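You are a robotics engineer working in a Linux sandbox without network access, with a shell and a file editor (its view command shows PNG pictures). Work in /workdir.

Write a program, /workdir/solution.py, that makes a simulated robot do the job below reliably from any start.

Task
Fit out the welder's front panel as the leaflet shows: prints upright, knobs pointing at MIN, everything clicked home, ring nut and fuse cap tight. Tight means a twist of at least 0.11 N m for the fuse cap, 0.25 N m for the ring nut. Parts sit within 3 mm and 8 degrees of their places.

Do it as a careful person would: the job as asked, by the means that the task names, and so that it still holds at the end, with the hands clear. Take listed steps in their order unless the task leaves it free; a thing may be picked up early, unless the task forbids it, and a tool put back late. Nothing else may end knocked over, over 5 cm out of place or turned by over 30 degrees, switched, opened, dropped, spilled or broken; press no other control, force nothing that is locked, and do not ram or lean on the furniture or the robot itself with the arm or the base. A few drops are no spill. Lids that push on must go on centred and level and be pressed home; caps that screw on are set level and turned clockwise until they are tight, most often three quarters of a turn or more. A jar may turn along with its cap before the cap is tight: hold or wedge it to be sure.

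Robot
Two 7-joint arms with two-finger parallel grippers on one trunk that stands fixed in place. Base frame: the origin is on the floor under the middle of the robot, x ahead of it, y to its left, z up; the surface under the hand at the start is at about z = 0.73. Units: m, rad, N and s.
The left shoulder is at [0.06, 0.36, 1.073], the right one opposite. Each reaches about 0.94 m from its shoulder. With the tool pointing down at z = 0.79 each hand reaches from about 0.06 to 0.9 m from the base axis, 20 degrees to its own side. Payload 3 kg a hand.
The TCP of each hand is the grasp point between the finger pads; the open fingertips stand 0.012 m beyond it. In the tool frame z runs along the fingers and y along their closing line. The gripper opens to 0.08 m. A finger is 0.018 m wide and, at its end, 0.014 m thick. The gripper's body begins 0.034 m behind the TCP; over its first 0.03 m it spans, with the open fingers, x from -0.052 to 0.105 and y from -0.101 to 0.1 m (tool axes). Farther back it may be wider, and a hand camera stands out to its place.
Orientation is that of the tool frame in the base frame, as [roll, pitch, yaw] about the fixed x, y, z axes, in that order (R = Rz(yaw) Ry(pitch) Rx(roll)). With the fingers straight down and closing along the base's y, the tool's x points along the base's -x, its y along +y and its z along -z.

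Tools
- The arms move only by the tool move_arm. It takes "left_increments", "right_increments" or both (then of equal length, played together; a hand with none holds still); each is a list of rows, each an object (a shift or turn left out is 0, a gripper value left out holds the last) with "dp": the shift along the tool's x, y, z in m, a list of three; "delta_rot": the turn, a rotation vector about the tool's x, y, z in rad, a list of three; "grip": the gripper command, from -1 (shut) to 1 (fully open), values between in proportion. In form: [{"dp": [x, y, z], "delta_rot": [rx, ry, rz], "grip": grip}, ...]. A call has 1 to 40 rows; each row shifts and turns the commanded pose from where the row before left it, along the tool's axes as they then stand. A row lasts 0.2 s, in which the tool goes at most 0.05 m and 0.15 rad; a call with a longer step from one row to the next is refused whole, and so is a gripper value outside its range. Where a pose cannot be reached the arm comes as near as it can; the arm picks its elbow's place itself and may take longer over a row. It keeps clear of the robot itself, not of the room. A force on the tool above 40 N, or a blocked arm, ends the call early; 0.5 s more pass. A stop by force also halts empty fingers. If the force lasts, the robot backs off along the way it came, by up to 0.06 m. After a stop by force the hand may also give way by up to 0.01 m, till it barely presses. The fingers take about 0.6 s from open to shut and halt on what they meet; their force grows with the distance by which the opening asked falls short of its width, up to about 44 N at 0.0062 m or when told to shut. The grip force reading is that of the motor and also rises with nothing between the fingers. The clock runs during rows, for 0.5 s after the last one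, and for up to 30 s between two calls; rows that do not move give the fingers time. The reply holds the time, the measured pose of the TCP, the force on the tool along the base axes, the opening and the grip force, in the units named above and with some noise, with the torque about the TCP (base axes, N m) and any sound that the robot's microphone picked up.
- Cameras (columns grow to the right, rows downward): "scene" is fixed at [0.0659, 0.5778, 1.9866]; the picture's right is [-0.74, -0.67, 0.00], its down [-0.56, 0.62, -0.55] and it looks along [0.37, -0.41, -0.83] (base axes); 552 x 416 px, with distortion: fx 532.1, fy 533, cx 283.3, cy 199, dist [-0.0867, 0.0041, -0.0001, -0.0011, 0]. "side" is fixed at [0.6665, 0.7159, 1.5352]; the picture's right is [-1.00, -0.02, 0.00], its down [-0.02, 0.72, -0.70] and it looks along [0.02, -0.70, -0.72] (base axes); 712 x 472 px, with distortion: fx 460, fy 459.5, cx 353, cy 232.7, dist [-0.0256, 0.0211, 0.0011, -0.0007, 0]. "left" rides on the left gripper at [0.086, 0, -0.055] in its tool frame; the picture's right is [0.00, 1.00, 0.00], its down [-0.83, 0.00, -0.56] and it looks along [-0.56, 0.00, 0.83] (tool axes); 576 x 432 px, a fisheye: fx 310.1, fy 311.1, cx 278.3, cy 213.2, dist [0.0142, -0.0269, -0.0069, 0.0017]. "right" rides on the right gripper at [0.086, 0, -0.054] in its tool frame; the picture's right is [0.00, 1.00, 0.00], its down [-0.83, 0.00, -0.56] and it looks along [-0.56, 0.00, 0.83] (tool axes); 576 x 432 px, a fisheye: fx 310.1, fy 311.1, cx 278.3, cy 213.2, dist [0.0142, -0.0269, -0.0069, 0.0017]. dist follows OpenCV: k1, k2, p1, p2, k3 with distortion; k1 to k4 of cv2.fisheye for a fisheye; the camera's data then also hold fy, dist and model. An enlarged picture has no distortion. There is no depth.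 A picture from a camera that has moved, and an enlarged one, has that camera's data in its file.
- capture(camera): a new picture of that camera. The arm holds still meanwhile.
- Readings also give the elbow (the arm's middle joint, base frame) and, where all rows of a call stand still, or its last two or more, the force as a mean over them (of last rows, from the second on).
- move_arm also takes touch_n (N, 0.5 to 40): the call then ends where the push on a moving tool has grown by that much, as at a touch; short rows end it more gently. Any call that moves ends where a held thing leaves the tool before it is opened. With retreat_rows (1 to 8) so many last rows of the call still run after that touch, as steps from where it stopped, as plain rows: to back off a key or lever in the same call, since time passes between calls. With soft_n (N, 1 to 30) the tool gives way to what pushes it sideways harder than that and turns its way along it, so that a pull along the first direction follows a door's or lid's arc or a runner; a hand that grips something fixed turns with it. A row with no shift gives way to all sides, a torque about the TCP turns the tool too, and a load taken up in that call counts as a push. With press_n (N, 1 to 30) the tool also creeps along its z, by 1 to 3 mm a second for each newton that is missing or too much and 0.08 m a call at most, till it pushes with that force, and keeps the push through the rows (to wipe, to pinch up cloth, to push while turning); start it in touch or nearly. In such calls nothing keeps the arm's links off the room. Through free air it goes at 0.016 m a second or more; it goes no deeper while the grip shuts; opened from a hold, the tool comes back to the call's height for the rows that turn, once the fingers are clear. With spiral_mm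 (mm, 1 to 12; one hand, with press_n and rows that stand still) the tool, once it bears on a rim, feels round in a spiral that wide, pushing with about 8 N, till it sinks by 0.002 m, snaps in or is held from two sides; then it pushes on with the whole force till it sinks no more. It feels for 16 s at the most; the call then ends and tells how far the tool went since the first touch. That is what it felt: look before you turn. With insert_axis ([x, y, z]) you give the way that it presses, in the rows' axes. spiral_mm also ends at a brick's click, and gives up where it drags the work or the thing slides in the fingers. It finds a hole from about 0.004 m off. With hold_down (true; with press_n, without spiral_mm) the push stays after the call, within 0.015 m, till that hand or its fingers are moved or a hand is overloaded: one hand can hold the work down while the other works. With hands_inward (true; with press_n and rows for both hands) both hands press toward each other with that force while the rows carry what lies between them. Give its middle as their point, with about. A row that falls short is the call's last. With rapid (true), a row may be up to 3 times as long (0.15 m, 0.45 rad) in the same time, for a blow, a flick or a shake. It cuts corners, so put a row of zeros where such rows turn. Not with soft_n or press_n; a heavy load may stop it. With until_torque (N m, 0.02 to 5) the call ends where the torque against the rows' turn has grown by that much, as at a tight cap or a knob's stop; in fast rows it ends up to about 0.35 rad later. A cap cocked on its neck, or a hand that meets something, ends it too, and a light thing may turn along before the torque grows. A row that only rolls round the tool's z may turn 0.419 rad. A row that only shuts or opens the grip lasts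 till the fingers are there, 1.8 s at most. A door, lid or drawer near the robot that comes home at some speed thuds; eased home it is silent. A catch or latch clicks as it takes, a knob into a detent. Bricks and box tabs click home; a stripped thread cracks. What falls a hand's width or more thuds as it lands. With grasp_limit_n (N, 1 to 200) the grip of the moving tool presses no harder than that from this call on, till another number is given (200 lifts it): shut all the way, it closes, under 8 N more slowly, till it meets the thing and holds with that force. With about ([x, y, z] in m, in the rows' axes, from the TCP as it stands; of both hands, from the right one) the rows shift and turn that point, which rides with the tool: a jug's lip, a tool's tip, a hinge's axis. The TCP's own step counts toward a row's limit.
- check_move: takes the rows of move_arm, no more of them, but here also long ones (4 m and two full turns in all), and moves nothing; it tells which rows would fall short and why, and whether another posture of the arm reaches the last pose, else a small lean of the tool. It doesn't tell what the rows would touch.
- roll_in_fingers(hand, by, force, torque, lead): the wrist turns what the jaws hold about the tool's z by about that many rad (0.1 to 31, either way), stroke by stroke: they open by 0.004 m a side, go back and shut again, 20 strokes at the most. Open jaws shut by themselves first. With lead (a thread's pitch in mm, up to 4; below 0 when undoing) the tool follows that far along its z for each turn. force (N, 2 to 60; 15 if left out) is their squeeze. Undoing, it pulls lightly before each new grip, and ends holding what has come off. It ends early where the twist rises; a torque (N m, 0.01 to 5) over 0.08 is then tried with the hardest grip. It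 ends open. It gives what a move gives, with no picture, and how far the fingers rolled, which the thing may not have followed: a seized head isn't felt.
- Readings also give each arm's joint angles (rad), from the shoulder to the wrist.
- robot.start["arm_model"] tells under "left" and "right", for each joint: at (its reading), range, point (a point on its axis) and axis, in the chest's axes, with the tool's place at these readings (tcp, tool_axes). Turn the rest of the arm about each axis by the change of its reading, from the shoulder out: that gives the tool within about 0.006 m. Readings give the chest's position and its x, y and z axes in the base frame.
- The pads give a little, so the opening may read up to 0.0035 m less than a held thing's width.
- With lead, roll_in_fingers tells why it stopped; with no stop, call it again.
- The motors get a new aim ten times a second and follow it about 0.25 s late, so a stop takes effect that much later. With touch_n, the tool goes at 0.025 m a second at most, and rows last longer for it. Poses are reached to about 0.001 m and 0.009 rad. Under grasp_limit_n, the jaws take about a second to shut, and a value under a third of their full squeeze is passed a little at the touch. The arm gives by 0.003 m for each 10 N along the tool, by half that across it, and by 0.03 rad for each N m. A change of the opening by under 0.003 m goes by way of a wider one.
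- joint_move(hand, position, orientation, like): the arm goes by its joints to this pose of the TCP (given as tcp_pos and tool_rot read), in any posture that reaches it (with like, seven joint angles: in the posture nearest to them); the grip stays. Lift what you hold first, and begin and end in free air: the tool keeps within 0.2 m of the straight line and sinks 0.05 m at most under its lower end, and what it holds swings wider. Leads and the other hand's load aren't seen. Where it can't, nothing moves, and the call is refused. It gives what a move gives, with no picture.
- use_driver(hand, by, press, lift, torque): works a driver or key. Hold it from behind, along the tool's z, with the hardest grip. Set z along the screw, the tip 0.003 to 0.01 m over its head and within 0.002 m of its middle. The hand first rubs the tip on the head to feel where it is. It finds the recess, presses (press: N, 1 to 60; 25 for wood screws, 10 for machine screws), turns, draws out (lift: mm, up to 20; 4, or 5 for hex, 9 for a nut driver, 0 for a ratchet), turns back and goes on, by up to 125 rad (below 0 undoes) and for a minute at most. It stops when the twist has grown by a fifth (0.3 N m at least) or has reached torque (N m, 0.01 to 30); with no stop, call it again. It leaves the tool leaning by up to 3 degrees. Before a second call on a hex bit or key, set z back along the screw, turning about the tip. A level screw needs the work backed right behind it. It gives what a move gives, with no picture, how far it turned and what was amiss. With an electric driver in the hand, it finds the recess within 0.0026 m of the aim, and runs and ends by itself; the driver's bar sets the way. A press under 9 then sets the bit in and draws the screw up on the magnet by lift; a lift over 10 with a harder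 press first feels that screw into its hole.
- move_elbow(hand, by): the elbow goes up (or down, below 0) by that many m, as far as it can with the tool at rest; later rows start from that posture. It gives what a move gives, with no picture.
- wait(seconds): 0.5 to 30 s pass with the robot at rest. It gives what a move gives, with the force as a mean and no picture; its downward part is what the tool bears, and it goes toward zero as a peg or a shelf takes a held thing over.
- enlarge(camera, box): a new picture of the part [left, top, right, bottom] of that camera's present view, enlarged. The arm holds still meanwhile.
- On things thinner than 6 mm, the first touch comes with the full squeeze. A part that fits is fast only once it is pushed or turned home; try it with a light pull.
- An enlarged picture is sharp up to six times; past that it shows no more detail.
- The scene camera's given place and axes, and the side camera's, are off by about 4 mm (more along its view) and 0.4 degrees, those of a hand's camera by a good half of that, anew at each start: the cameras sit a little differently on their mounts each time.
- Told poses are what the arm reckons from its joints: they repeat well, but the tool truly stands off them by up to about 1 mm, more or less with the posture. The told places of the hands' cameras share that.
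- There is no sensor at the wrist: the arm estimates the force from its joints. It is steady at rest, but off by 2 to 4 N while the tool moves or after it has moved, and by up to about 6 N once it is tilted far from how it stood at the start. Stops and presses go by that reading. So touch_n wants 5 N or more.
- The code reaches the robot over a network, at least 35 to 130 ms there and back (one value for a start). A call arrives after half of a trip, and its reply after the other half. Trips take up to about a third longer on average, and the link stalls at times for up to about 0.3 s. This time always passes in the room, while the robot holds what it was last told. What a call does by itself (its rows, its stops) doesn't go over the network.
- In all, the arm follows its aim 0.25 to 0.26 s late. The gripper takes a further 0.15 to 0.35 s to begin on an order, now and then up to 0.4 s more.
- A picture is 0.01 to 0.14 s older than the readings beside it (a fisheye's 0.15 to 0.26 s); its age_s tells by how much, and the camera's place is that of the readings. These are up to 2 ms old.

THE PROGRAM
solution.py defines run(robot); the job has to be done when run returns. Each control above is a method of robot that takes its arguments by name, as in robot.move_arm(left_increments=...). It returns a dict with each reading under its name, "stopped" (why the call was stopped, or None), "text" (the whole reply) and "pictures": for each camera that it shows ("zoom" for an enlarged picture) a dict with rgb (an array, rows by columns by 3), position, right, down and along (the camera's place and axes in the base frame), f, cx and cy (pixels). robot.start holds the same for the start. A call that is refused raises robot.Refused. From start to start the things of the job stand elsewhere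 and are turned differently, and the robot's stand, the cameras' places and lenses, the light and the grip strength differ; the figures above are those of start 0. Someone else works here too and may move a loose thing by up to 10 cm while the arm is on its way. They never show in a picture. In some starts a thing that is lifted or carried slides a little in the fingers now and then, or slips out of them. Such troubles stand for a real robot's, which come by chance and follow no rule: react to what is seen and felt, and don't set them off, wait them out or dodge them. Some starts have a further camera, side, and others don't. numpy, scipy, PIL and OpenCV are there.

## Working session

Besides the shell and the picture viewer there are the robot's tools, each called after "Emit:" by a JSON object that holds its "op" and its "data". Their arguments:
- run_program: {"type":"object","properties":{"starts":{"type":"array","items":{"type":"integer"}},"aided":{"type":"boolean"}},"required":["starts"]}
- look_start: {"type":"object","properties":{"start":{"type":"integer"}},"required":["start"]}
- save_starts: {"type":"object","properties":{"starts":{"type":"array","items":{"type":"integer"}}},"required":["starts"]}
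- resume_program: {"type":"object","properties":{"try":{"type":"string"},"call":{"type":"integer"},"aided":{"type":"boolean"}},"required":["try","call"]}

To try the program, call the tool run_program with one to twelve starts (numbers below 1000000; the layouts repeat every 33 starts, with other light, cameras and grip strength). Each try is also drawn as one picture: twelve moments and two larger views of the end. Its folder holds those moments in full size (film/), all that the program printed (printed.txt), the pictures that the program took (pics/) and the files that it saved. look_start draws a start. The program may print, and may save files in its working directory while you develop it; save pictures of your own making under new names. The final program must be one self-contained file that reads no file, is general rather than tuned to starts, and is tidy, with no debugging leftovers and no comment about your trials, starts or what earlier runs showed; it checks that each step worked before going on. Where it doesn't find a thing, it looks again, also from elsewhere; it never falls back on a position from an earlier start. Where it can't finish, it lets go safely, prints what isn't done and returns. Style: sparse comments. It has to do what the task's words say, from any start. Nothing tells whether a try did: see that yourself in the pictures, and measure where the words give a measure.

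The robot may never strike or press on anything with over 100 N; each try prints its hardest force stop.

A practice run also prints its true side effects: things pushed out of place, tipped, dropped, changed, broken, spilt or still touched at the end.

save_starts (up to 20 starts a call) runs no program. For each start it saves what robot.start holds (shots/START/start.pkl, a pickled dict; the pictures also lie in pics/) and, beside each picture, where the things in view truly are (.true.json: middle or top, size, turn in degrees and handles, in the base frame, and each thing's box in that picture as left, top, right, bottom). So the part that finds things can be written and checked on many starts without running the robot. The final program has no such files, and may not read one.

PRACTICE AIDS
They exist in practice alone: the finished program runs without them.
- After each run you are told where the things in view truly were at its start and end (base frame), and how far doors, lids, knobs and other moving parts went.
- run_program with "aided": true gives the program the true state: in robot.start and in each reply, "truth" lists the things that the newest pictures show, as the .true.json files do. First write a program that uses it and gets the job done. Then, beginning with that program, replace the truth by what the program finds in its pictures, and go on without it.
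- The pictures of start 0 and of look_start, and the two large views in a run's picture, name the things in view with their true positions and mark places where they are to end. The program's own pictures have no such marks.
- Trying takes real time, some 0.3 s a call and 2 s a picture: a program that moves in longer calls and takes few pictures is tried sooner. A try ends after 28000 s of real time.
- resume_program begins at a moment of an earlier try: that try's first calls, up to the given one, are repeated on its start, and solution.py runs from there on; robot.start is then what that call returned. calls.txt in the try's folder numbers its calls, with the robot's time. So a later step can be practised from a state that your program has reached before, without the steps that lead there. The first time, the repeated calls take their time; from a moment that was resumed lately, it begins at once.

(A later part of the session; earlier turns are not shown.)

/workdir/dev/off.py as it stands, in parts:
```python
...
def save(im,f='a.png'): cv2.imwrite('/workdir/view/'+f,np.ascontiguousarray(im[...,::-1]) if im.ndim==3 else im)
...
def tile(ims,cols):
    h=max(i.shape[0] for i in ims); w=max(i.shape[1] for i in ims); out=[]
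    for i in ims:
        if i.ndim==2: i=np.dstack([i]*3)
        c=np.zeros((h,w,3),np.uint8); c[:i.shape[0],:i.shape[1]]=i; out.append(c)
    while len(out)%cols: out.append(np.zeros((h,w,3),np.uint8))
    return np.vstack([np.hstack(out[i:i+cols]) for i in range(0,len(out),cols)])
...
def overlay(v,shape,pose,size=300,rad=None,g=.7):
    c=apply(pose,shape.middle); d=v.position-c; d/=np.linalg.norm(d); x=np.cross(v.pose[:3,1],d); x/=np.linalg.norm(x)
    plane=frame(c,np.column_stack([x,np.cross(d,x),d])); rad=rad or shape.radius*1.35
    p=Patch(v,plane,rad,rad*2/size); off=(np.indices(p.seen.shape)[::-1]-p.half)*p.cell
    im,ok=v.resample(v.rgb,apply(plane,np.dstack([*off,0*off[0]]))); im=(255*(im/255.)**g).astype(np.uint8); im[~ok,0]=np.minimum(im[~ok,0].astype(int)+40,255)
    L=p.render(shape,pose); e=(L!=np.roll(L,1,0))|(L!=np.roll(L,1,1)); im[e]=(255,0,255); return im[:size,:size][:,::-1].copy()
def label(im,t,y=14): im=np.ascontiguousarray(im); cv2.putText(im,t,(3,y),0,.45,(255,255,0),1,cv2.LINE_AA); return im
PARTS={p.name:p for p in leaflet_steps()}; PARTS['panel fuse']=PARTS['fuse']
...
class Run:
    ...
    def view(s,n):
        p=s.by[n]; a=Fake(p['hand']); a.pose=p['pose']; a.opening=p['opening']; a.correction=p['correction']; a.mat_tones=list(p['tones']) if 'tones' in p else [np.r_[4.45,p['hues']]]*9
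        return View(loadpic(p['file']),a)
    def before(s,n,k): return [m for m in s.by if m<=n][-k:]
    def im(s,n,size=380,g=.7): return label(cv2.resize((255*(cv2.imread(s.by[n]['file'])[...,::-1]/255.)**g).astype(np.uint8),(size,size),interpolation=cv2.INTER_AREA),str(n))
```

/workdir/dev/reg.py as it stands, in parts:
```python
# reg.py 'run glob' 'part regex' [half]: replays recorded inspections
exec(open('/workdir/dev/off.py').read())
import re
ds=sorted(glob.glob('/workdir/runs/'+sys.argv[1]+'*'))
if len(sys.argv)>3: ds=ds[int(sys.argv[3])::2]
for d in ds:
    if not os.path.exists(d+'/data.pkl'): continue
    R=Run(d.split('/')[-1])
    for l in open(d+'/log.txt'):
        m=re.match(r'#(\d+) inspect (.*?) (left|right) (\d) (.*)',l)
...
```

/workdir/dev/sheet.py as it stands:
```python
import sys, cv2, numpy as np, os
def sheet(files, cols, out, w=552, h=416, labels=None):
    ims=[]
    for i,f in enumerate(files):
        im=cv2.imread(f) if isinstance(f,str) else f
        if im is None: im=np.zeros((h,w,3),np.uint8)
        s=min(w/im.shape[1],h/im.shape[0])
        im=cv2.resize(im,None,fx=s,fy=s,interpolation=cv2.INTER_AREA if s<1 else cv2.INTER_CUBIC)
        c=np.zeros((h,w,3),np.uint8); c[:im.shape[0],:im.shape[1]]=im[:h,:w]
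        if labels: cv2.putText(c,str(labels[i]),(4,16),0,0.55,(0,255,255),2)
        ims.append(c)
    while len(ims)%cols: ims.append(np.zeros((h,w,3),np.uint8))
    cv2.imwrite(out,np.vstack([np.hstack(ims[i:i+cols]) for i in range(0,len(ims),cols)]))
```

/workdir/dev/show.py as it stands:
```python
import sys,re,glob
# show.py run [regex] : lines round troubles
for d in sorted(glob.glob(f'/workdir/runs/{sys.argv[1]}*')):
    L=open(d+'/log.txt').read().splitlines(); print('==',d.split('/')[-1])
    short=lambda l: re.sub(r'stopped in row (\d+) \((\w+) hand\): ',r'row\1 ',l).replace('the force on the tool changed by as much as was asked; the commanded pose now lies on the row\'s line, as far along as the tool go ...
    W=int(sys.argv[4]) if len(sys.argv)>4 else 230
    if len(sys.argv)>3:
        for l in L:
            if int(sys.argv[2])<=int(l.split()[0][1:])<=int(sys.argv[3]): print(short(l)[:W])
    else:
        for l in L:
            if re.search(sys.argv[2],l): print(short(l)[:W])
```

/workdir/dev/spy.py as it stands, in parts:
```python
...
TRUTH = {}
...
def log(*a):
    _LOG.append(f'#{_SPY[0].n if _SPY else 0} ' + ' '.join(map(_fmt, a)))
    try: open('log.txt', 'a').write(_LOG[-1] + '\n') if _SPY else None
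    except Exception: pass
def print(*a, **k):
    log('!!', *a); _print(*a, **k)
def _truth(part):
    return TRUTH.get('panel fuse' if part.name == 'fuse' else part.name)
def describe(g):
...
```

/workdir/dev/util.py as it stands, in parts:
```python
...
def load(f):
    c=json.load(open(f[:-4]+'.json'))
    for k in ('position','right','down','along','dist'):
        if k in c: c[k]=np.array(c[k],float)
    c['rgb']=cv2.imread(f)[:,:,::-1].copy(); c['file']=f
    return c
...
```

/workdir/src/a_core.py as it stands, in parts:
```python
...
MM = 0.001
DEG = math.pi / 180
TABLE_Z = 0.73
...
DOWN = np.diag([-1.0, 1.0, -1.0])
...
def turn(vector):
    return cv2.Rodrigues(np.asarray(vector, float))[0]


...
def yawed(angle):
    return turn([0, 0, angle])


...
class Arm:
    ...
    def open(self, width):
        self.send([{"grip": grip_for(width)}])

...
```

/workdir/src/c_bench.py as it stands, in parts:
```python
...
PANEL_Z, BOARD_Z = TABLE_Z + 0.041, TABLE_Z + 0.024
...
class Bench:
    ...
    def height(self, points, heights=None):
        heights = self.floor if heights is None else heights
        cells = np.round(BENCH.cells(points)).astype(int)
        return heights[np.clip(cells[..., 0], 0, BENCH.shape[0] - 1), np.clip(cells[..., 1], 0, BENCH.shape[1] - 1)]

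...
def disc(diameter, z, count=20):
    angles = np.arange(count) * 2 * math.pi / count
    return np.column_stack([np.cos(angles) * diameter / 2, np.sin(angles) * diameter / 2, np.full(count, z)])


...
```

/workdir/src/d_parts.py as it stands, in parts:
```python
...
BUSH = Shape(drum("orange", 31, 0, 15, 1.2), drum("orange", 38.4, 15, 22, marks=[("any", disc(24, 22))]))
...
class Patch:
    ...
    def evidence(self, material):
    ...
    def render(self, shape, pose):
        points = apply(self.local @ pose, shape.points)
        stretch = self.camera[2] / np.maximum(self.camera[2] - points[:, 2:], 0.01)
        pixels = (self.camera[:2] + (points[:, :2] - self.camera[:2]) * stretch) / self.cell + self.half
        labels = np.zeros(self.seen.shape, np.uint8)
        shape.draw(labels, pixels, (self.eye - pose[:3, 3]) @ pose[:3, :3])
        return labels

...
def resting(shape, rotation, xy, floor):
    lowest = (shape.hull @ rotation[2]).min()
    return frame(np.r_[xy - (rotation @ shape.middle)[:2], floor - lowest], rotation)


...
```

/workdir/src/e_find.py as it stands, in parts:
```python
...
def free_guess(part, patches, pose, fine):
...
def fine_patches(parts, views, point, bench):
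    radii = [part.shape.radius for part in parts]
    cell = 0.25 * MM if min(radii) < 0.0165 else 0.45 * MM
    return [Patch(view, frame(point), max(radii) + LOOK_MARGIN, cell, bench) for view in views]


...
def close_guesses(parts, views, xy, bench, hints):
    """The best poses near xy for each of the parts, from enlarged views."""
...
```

```bash
cd /workdir; cat > dev/drops.py <<'E'
# drops.py 'run glob' [all]: each slip, where the part came to rest and how it went on
import sys,re,glob,pickle,numpy as np
tot=ok=0
for d in sorted(glob.glob('/workdir/runs/'+sys.argv[1]+'*')):
    try: D=pickle.load(open(d+'/data.pkl','rb'))
    except Exception: continue
    L=open(d+'/log.txt').read().splitlines(); P=D['panel']; fl=D['bench']
    ev=[(int(l.split()[0][1:]),l.split(' ',1)[1]) for l in L if l[0]=='#' and ' ' in l]
    for i,(n,l) in enumerate(ev):
        m=re.match(r'!! the (.*) slipped',l)
        if not m: continue
        name=m[1]; tn='panel fuse' if name=='fuse' else name
        rest=[x for x in ev[i+1:] if x[1] in (f'mounted {name}',f'!! not done: the {name}') or x[1].startswith(f'!! the {name} slipped')]
        end=rest[0] if rest else (9999,'?')
        ts=[p['truth'][tn] for p in D['pics'] if p['n']>n and tn in p['truth']]
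        t=ts[0] if ts else None; where=''
        if t:
            c=np.array(t['centre']); loc=(np.linalg.inv(P)@np.r_[c,1])[:3]*1000; cell=tuple(np.clip(np.round((c[:2]-(.2,-.9))/.002).astype(int),0,(499,849)))
            where=('panel' if fl['panel'][cell] else 'jig' if fl['jig'][cell] else 'board' if fl['boards'][cell] else 'mat')+f" {t['centre']} T{t['tilt']} loc {loc.round()[:2]}"
        tr=[x[1][3:].replace('the '+name,'').strip() for x in ev[i+1:] if x[0]<=end[0] and x[1].startswith('!!') and x!=end]
        good='mounted' in end[1] or 'slipped' in end[1]; tot+=1; ok+=good
        if not good or tr or len(sys.argv)>2: print(d[-12:],f'#{n}-{end[0]}',name,'OK ' if good else 'BAD',where,tr)
print(ok,'of',tot)
E
python3 dev/drops.py 025 | cut -c1-260
```

```text
025_start135 #548-777 fuse BAD mat [0.598, -0.239, 0.746] T0 loc [169. -62.] ['is not to be found']
025_start140 #350-428 ready lens OK  mat [0.418, -0.024, 0.738] T80 loc [ -46. -242.] ['not done:']
025_start140 #428-428 ready lens BAD mat [0.41, -0.02, 0.738] T80 loc [ -50. -250.] []
025_start140 #704-869 fuse BAD board [0.536, -0.343, 0.764] T28 loc [ 273. -124.] ['is not to be found']
025_start144 #115-170 amp meter BAD panel [0.7, -0.03, 0.784] T81 loc [-40.  41.] ['is not to be found']
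025_start144 #293-553 overheat lens BAD panel [0.619, -0.135, 0.785] T0 loc [ 65. -40.] []
025_start144 #567-632 insulating bush BAD mat [0.451, -0.175, 0.741] T180 loc [ 105. -208.] ['has moved', 'has moved', 'the fingers missed', 'the fingers missed', 'has moved']
025_start157 #388-437 insulating bush BAD mat [0.528, -0.468, 0.741] T180 loc [ 298. -233.] ['has moved', 'has moved', 'the fingers missed', 'has moved']
025_start157 #727-934 minus terminal BAD mat [0.488, 0.07, 0.745] T180 loc [-240. -272.] []
025_start158 #200-481 ready lens BAD mat [0.461, -0.121, 0.738] T80 loc [ 150. -199.] []
025_start158 #716-817 ring nut OK  board [0.712, -0.277, 0.765] T0 loc [307.  52.] ['has moved']
025_start160 #635-963 fuse BAD jig [0.651, -0.172, 0.754] T11 loc [152. -59.] ['has moved', 'is not to be found']
025_start162 #361-444 overheat lens BAD panel [0.676, -0.138, 0.778] T80 loc [68. 16.] ['is not to be found']
025_start162 #590-761 fuse BAD board [0.577, -0.265, 0.77] T0 loc [195. -83.] ['is not to be found']
025_start163 #587-847 minus terminal BAD mat [0.387, 0.054, 0.745] T180 loc [-125. -273.] []
025_start164 #274-372 ready lens OK  mat [0.38, -0.376, 0.738] T80 loc [ 406. -282.] ['has moved']
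025_start164 #422-538 insulating bush OK  panel [0.604, 0.008, 0.791] T0 loc [ 22. -57.] ['the fingers do not get to']
025_start164 #667-817 ring nut BAD mat [0.473, -0.007, 0.741] T180 loc [  37. -188.] ['does not get tight', 'does not get tight', 'does not get tight']
025_start164 #860-1092 fuse BAD board [0.571, -0.201, 0.757] T90 loc [231. -91.] ['there is no way to take']
43 of 58
```

```bash
cd /workdir; export OMP_NUM_THREADS=1; python3 dev/show.py 025_start144 580 600 220 | grep -v joint_move; cat > /tmp/a1.py <<'E'
exec(open('/workdir/dev/off.py').read())
ims=[]
for run,n in (('025_start144',589),('025_start157',405)):
    R=Run(run)
    for m in R.before(n,3): 
        t=R.by[m]['truth']['insulating bush']; pose=resting(BUSH,DOWN,np.array(t['centre'][:2]),TABLE_Z)
        ims.append(R.im(m,250)); ims.append(overlay(R.view(m),BUSH,pose,250))
save(tile(ims,6))
E
rm -f view/a.png; python3 /tmp/a1.py
```

```text
== 025_start144
#586 inspect insulating bush left 2 [insulating bush:59/59/w977 e-1.2,1.3 T0/180]
#587 plan insulating bush left final 0.4 pitch 0 at [0.0 0.0 28.0] w 38 open 50 rel 50 goal [0.5985 -0.1019 0.7652] tilt 0
#589 last look 49/49/w200 e-1.2,1.3 T0/180 bare 0.22 there 0.75 alone [0.4 4.2 0.0]
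#589 !! the insulating bush has moved
#593 inspect insulating bush left 2 [insulating bush:60/60/w1028 e-1.3,1.6 T0/180]
#594 plan insulating bush left final 0.4 pitch 0 at [0.0 0.0 28.0] w 38 open 50 rel 50 goal [0.5985 -0.1019 0.7652] tilt 0
#596 last look 51/50/w212 e-1.3,1.6 T0/180 bare 0.21 there 0.75 alone [0.4 3.8 0.0]
#596 !! the insulating bush has moved
#600 inspect insulating bush left 2 [insulating bush:60/59/w1004 e-1.4,1.7 T0/180]
```

View /workdir/view/a.png

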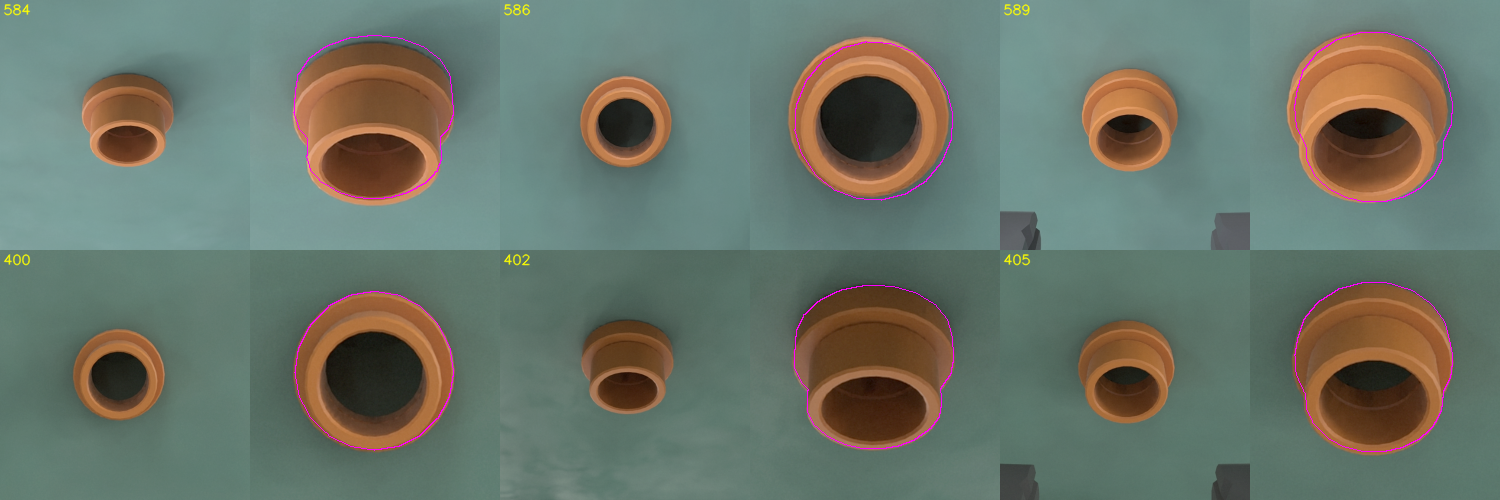

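```bash
cd /workdir; export OMP_NUM_THREADS=1; python3 dev/show.py 025_start144 114 171 150 | grep -v joint_move; python3 dev/show.py 025_start144 292 330 200 | grep -v joint_move;  python3 dev/show.py 025_start162 360 445 170 | grep -v joint_move; cat > /tmp/a1.py <<'E'
exec(open('/workdir/dev/off.py').read())
ims=[]
for run,a,b in (('025_start144',115,130),('025_start162',361,385)):
    R=Run(run)
    ns=[m for m in R.by if a<m<b and R.by[m]['kind']=='capture'][:3]
    for m in ns: ims.append(label(cv2.imread(R.by[m]['file'])[::-1,::-1,::-1].copy(),str(m)))
save(tile(ims,3))
E
rm -f view/a.png; python3 /tmp/a1.py
```

```text
== 025_start144
#115 DROP amp meter [0.7159 -0.0418 0.8649]
#115 !! the amp meter slipped out of the fingers
#119 inspect amp meter right 2 []
#129 search amm:NONE gar:86/97/w1227 e-1.7,-0.5 y0.4 por:73/98/w947 e-1.4,-0.5 y-0.8 rel:51/85/w121 e0.2,-1.9 ovl:63/93/w180 e-0.4,-0.9 inb:96/96/w132
#170 search amm:NONE gar:86/97/w1231 e-1.4,-0.8 y-0.1 por:73/98/w994 e-1.0,-0.6 y0.0 rel:54/86/w140 e0.0,-1.5 ovl:65/93/w188 e-0.3,-0.3 inb:94/93/w114
#170 !! the amp meter is not to be found
#170 !! not done: the amp meter
== 025_start144
#293 DROP overheat lens [0.6765 -0.1703 0.8637]
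#293 !! the overheat lens slipped out of the fingers
#297 inspect overheat lens right 2 []
#307 search amm:NONE ovl:NONE inb:94/93/w1141 e-0.5,-0.2 toc:85/98/w1287 e-0.2,-0.1 y25.2 rin:78/77/w1461 e0.8,-1.1 fuf:NONE fuc:67/60/w310 e0.5,-1.0 y-4.8 plt:80/85/w1044 e-1.2,-0.3 mit:58/96/w594 e-
== 025_start162
#361 DROP overheat lens [0.6758 -0.1697 0.8269]
#361 !! the overheat lens slipped out of the fingers
#365 inspect overheat lens right 2 []
#376 search ovl:18/44/w9 e-0.5,0.9 T69/80 inb:96/95/w1127 e-0.0,0.2 toc:76/85/w1047 e-0.2,-0.3 y-41.0 rin:88/87/w1937 e0.2,-0.2 fuf:NONE fuc:81/64/w401 e0.2,0.1 y1.7 plt:
#418 search ovl:37/71/w46 e-3.6,3.8,z1.6 T80/80 inb:96/95/w1146 e-0.0,0.1 toc:77/86/w1078 e-0.2,-0.3 y-41.0 rin:88/87/w1950 e0.3,-0.3 fuf:NONE fuc:81/65/w411 e0.5,0.2 y0.
#426 inspect overheat lens right 3 []
#433 inspect overheat lens right 3 []
#444 inspect overheat lens left 3 []
#444 !! the overheat lens is not to be found
#444 !! not done: the overheat lens
```

View /workdir/view/a.png

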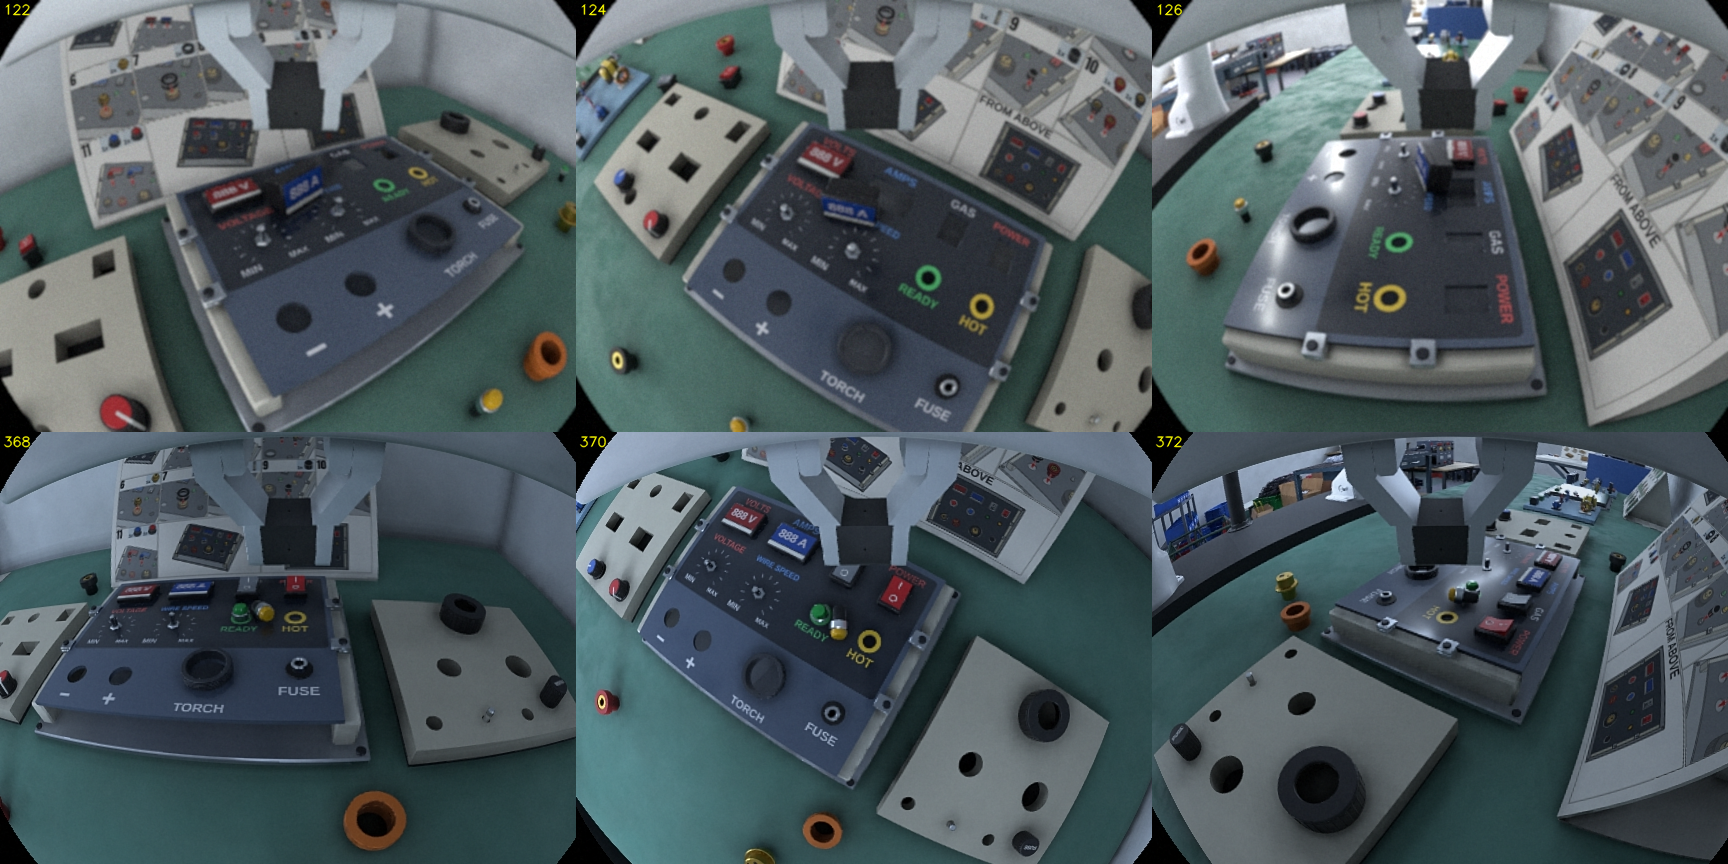

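```bash
cd /workdir; export OMP_NUM_THREADS=1; cat > /tmp/a8.py <<'E'
exec(open('/workdir/dev/off.py').read())
R=Run('025_start162'); part=PARTS['overheat lens']
ns=R.before(426,3); V=[R.view(n) for n in ns]; t=R.by[426]['truth'][part.name]; TRUTH[part.name]=t; print(t)
xy=np.array(t['centre'][:2])
for bench in (R.B,):
    fine=fine_patches([part],V,np.array(t['centre']),bench)
    best=max((free_guess(part,fine,resting(part.shape,yawed(a*DEG)@turn([0,80*DEG,0]),xy,PANEL_Z),(1.5*MM,.6*MM)) for a in range(0,360,45)),key=lambda g:g.score)
    print(describe(best),best.score,[round(p.seen.mean(),2) for p in fine])
    for p in fine:
        L=p.render(best.shape,best.pose); print([(m,round(float(p.evidence(m)[L==i+1].sum()),0),round((L==i+1).sum()*.0625)) for i,m in enumerate(best.shape.materials)])
print(R.B.height(xy+disc(0.012, 0, 7)[:, :2]))
print([describe(g) for g in close_guesses([part],V,xy+(-.0036,.0038),R.B,{})])
ims=[overlay(v,part.shape,best.pose,300,.035) for v in V]
for m in ('shade','steel','yellow'): ims.append(cv2.resize(np.uint8(np.clip(fine[0].evidence(m)*16*127+128,0,255)),(300,300)))
save(tile(ims,6))
E
rm -f view/a.png; python3 /tmp/a8.py
```

```text
{'name': 'overheat lens', 'centre': [0.676, -0.138, 0.778], 'size': [0.017, 0.017, 0.03], 'yaw': -68.0, 'tilt': 80, 'foot_top_z': [0.764, 0.793]}
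20/45/w8 e-0.5,-0.1,z-1.2 T64/80 89.46076075236003 [np.float64(0.91), np.float64(0.86), np.float64(0.91)]
[('shade', -40.0, 60), ('steel', 71.0, 109), ('yellow', 85.0, 204)]
[('shade', -43.0, 71), ('steel', 43.0, 131), ('yellow', 134.0, 251)]
[('shade', -36.0, 236), ('steel', 7.0, 145), ('yellow', 47.0, 123)]
[0.771 0.771 0.771 0.771 0.771 0.771 0.771]
[]
```

View /workdir/view/a.png

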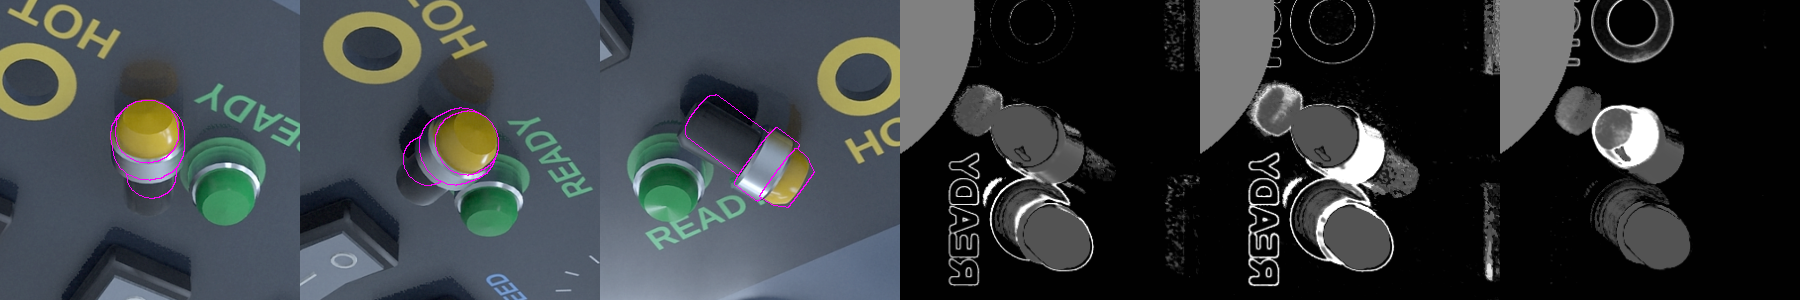

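```bash
cd /workdir; ls; wc -l src/*; cat dev/build.sh; ls runs | tail -30
```

```text
__pycache__
dev
pics
runs
shots
solution.py
src
start0
view
   238 src/a_core.py
   152 src/b_view.py
   251 src/c_bench.py
   385 src/d_parts.py
   316 src/e_find.py
   374 src/f_plan.py
   544 src/g_job.py
  2260 total
#!/bin/bash
# build.sh [final]
cd /workdir
if [ "$1" = final ]; then cat src/*.py | grep -v '#DEV' | python3 -c "
import sys; s=sys.stdin.read(); print(s.replace('    job = Job(robot)\n        job.run()','    Job(robot).run()'),end='')" > solution.py
else cat src/*.py dev/spy.py $2 > solution.py; fi
python3 -m py_compile solution.py && wc -l solution.py
018_start70
019_start88
021_start79
022_start79
023_start101
023_start104
023_start105
023_start110
023_start118
023_start122
023_start123
023_start125
023_start126
023_start128
023_start131
023_start99
024_start125
025_start135
025_start139
025_start140
025_start143
025_start144
025_start156
025_start157
025_start158
025_start160
025_start162
025_start163
025_start164
026_start156
```

```bash
cd /workdir; cat src/a_core.py
```

```text
"""Fits out the welder's front panel, following the leaflet's steps."""
import functools
import itertools
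import math

import cv2
import numpy as np
from scipy import ndimage
from scipy.optimize import least_squares, linear_sum_assignment, minimize
from scipy.spatial.transform import Rotation

MM = 0.001
DEG = math.pi / 180
TABLE_Z = 0.73
HANDS = ("left", "right")
DOWN = np.diag([-1.0, 1.0, -1.0])
SHOULDER = {"left": np.array([0.06, 0.36, 1.073]), "right": np.array([0.06, -0.36, 1.073])}
SIDE = {"left": 1, "right": -1}
CAMERA_PITCH = 0.596
ELBOW_UP = [0, -0.45, 0, 2.0, 0, 1.6, 0]


class Trouble(Exception):
    """A step did not work out; the caller may look again and retry."""


# ---------------------------------------------------------------- geometry

def turn(vector):
    return cv2.Rodrigues(np.asarray(vector, float))[0]


def turn_of(matrix):
    return Rotation.from_matrix(matrix).as_rotvec()


def yawed(angle):
    return turn([0, 0, angle])


def frame(position=(0, 0, 0), rotation=np.eye(3)):
    pose = np.eye(4)
    pose[:3, :3], pose[:3, 3] = rotation, position
    return pose


def inverse(pose):
    return frame(-pose[:3, :3].T @ pose[:3, 3], pose[:3, :3].T)


def apply(pose, points):
    return np.asarray(points) @ pose[:3, :3].T + pose[:3, 3]


def shifted(pose, shift):
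    return frame(pose[:3, 3] + shift, pose[:3, :3])


def raised(pose, height):
    return shifted(pose, [0, 0, height])


def unit(vectors):
    return vectors / (np.linalg.norm(vectors, axis=-1, keepdims=True) + 1e-12)


def wrap(angle):
    return (angle + math.pi) % (2 * math.pi) - math.pi


def tilt_of(pose):
    return math.acos(np.clip(pose[2, 2], -1, 1))


def lean_and_yaw(rotation):
    """Splits a rotation into a lean (rotation vector) that follows a turn about the vertical."""
    axis = np.array([-rotation[1, 2], rotation[0, 2], 0.0])
    size = np.linalg.norm(axis)
    lean = axis / size * math.atan2(size, rotation[2, 2]) if size > 1e-9 else np.zeros(3)
    flat = turn(-lean) @ rotation
    return lean, math.atan2(flat[1, 0], flat[0, 0])


# ---------------------------------------------------------------- arms

def attitude(name, pose):
    """The tool's lean and yaw, the yaw counted so that it never passes through the wrist's stop."""
    lean, yaw = lean_and_yaw(pose[:3, :3] @ DOWN)
    ahead = pose[:3, 3] - SHOULDER[name]
    centre = math.atan2(ahead[1], ahead[0]) - SIDE[name] * 45 * DEG
    return np.array([lean[0], lean[1], centre + wrap(yaw - centre)])


def path_through(name, poses, step, swing=0.14):
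    path = [poses[0]]
    for a, b in zip(poses, poses[1:]):
        start = attitude(name, a)
        change = attitude(name, b) - start
        shift = b[:3, 3] - a[:3, 3]
        angle = np.linalg.norm(change[:2]) + abs(change[2])
        count = math.ceil(max(np.linalg.norm(shift) / step, angle / swing) - 1e-6)
        for share in np.arange(1, count + 1) / max(count, 1):
            x, y, yaw = start + share * change
            path.append(frame(a[:3, 3] + share * shift, turn([x, y, 0]) @ yawed(yaw) @ DOWN))
    return path


class Arm:
    def __init__(self, robot, name):
        self.robot, self.name = robot, name
        self.reply = robot.start
        self.lens = robot.start["pictures"][name]
        self.mount = inverse(self.pose) @ camera_frame(self.lens)
        self.correction = np.zeros(6)
        self.mat_tones, self.heard, self.loaded = [], "", False

    @property
    def pose(self):
        rotation = Rotation.from_euler("xyz", self.reply[self.name + "_tool_rot"]).as_matrix()
        return frame(self.reply[self.name + "_tcp_pos"], rotation)

    @property
    def opening(self):
        return self.reply[self.name + "_opening"]

    @property
    def joints(self):
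        return np.array(self.reply[self.name + "_joint angles"])

    @property
    def elbow_out(self):
        return SIDE[self.name] * self.reply[self.name + "_elbow"][1]

    def swing(self, pose, posture):
        """Goes there by the joints; returns whether it got there."""
        orientation = Rotation.from_matrix(pose[:3, :3]).as_euler("xyz").tolist()
        try:
            self.reply = self.robot.joint_move(hand=self.name, position=pose[:3, 3].tolist(),
                                               orientation=orientation, like=list(map(float, posture)))
        except self.robot.Refused:
            return False
        return self.near(pose, 0.02, 0.2)

    def swivel(self):
        """The joints' motion that leaves the tool at rest, and how far that takes the elbow outward."""
        model, link, twists = self.robot.start["arm_model"][self.name], np.eye(4), []
        for axis, point, angle in zip(np.array(model["axis"]), np.array(model["point"]), self.joints - model["at"]):
            twists.append(np.r_[link[:3, :3] @ axis, np.cross(apply(link, point), link[:3, :3] @ axis)])
            link = link @ frame(point, turn(axis * angle)) @ frame(-point)
        motion = np.linalg.svd(np.transpose(twists))[2][-1]
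        spin = motion[:3] @ np.array(twists)[:3, :3]
        return motion, SIDE[self.name] * np.cross(spin, self.reply[self.name + "_elbow"] - SHOULDER[self.name])[1]

    def tuck(self):
        """The elbow drifts as the tool moves; this brings it back in."""
        for _ in range(4):
            excess = self.elbow_out - SIDE[self.name] * Posture(self.name, self.pose[None]).elbow[0, 1]
            if excess < 0.012:
                break
            motion, outward = self.swivel()
            self.swing(self.pose, self.joints - motion * np.clip((excess + 0.01) / outward, -0.7, 0.7))
            self.rest()

    @staticmethod
    def rows(path):
        steps = [inverse(a) @ b for a, b in zip(path, path[1:])]
        return [{"dp": s[:3, 3].round(7).tolist(), "delta_rot": turn_of(s[:3, :3]).round(7).tolist()} for s in steps]

    def send(self, rows, **options):
        self.reply = self.robot.move_arm(**{self.name + "_increments": rows}, **options)
        self.heard += str(self.reply.get("heard") or "")
        return self.reply

    def move(self, *poses, step=0.04, opening=None, pause=0, leeway=np.inf, **options):
        """Goes through the poses and stands still for some rows; returns whether the last pose was reached.

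        leeway: how far out the elbow may go."""
        path = path_through(self.name, [self.pose, *poses], step)
        path += path[-1:] * max(pause, len(path) == 1)
        rows = self.rows(path)
        if opening is not None:
            rows[len(rows) // 3]["grip"] = grip_for(opening)
        elbows = SIDE[self.name] * Posture(self.name, np.array(path)).elbow[:, 1]
        drifts = [0.09 * np.linalg.norm(row["delta_rot"]) + 0.2 * np.linalg.norm(row["dp"]) for row in rows]
        done = 0
        while done < len(rows):
            ahead = elbows[done + 1:] + max(self.elbow_out - elbows[done], 0) + np.cumsum(drifts[done:])
            count = int(np.clip(np.argmax(np.r_[ahead, np.inf] >= leeway), 3, 40))
            if self.send(rows[done:done + count], **options)["stopped"]:
                return False
            done += count
            if self.elbow_out > leeway - 0.045:
                self.tuck()
        return self.near(poses[-1], 8 * MM, 0.06)

    def ease(self, pose, force=10):
        """Goes there slowly and stops at a touch; returns whether it got there."""
        self.move(pose, step=0.005, touch_n=force)
        return self.near(pose, 2 * MM, 0.03)

    def rest(self):
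        self.send([{}])

    def near(self, pose, distance, angle):
        off = inverse(self.pose) @ pose
        return np.linalg.norm(off[:3, 3]) < distance and np.linalg.norm(turn_of(off[:3, :3])) < angle

    def settle(self, pose):
        for _ in range(2):
            if self.near(pose, 0.45 * MM, 0.006):
                break
            self.move(pose)
        return self.near(pose, 2.2 * MM, 0.03)

    def open(self, width):
        self.send([{"grip": grip_for(width)}])

    def shut(self, force):
        self.send([{"grip": -1}], grasp_limit_n=force)

    def roll(self, angle, lead, **options):
        self.reply = self.robot.roll_in_fingers(hand=self.name, by=angle, force=30, lead=lead, **options)
        return self.reply

    def looking(self, position, heading, slant):
        """The tool pose that puts the camera there, slanted from the vertical toward the heading."""
        rotation = yawed(heading) @ turn([0, CAMERA_PITCH - slant, 0]) @ DOWN
        return frame(np.asarray(position) - rotation @ self.mount[:3, 3], rotation)


def grip_for(width):
    return float(min(1.0, width / 0.04 - 1))


def camera_frame(picture):
    axes = np.column_stack([picture["right"], picture["down"], picture["along"]])
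    left, _, right = np.linalg.svd(axes)
    return frame(picture["position"], left @ right)
```

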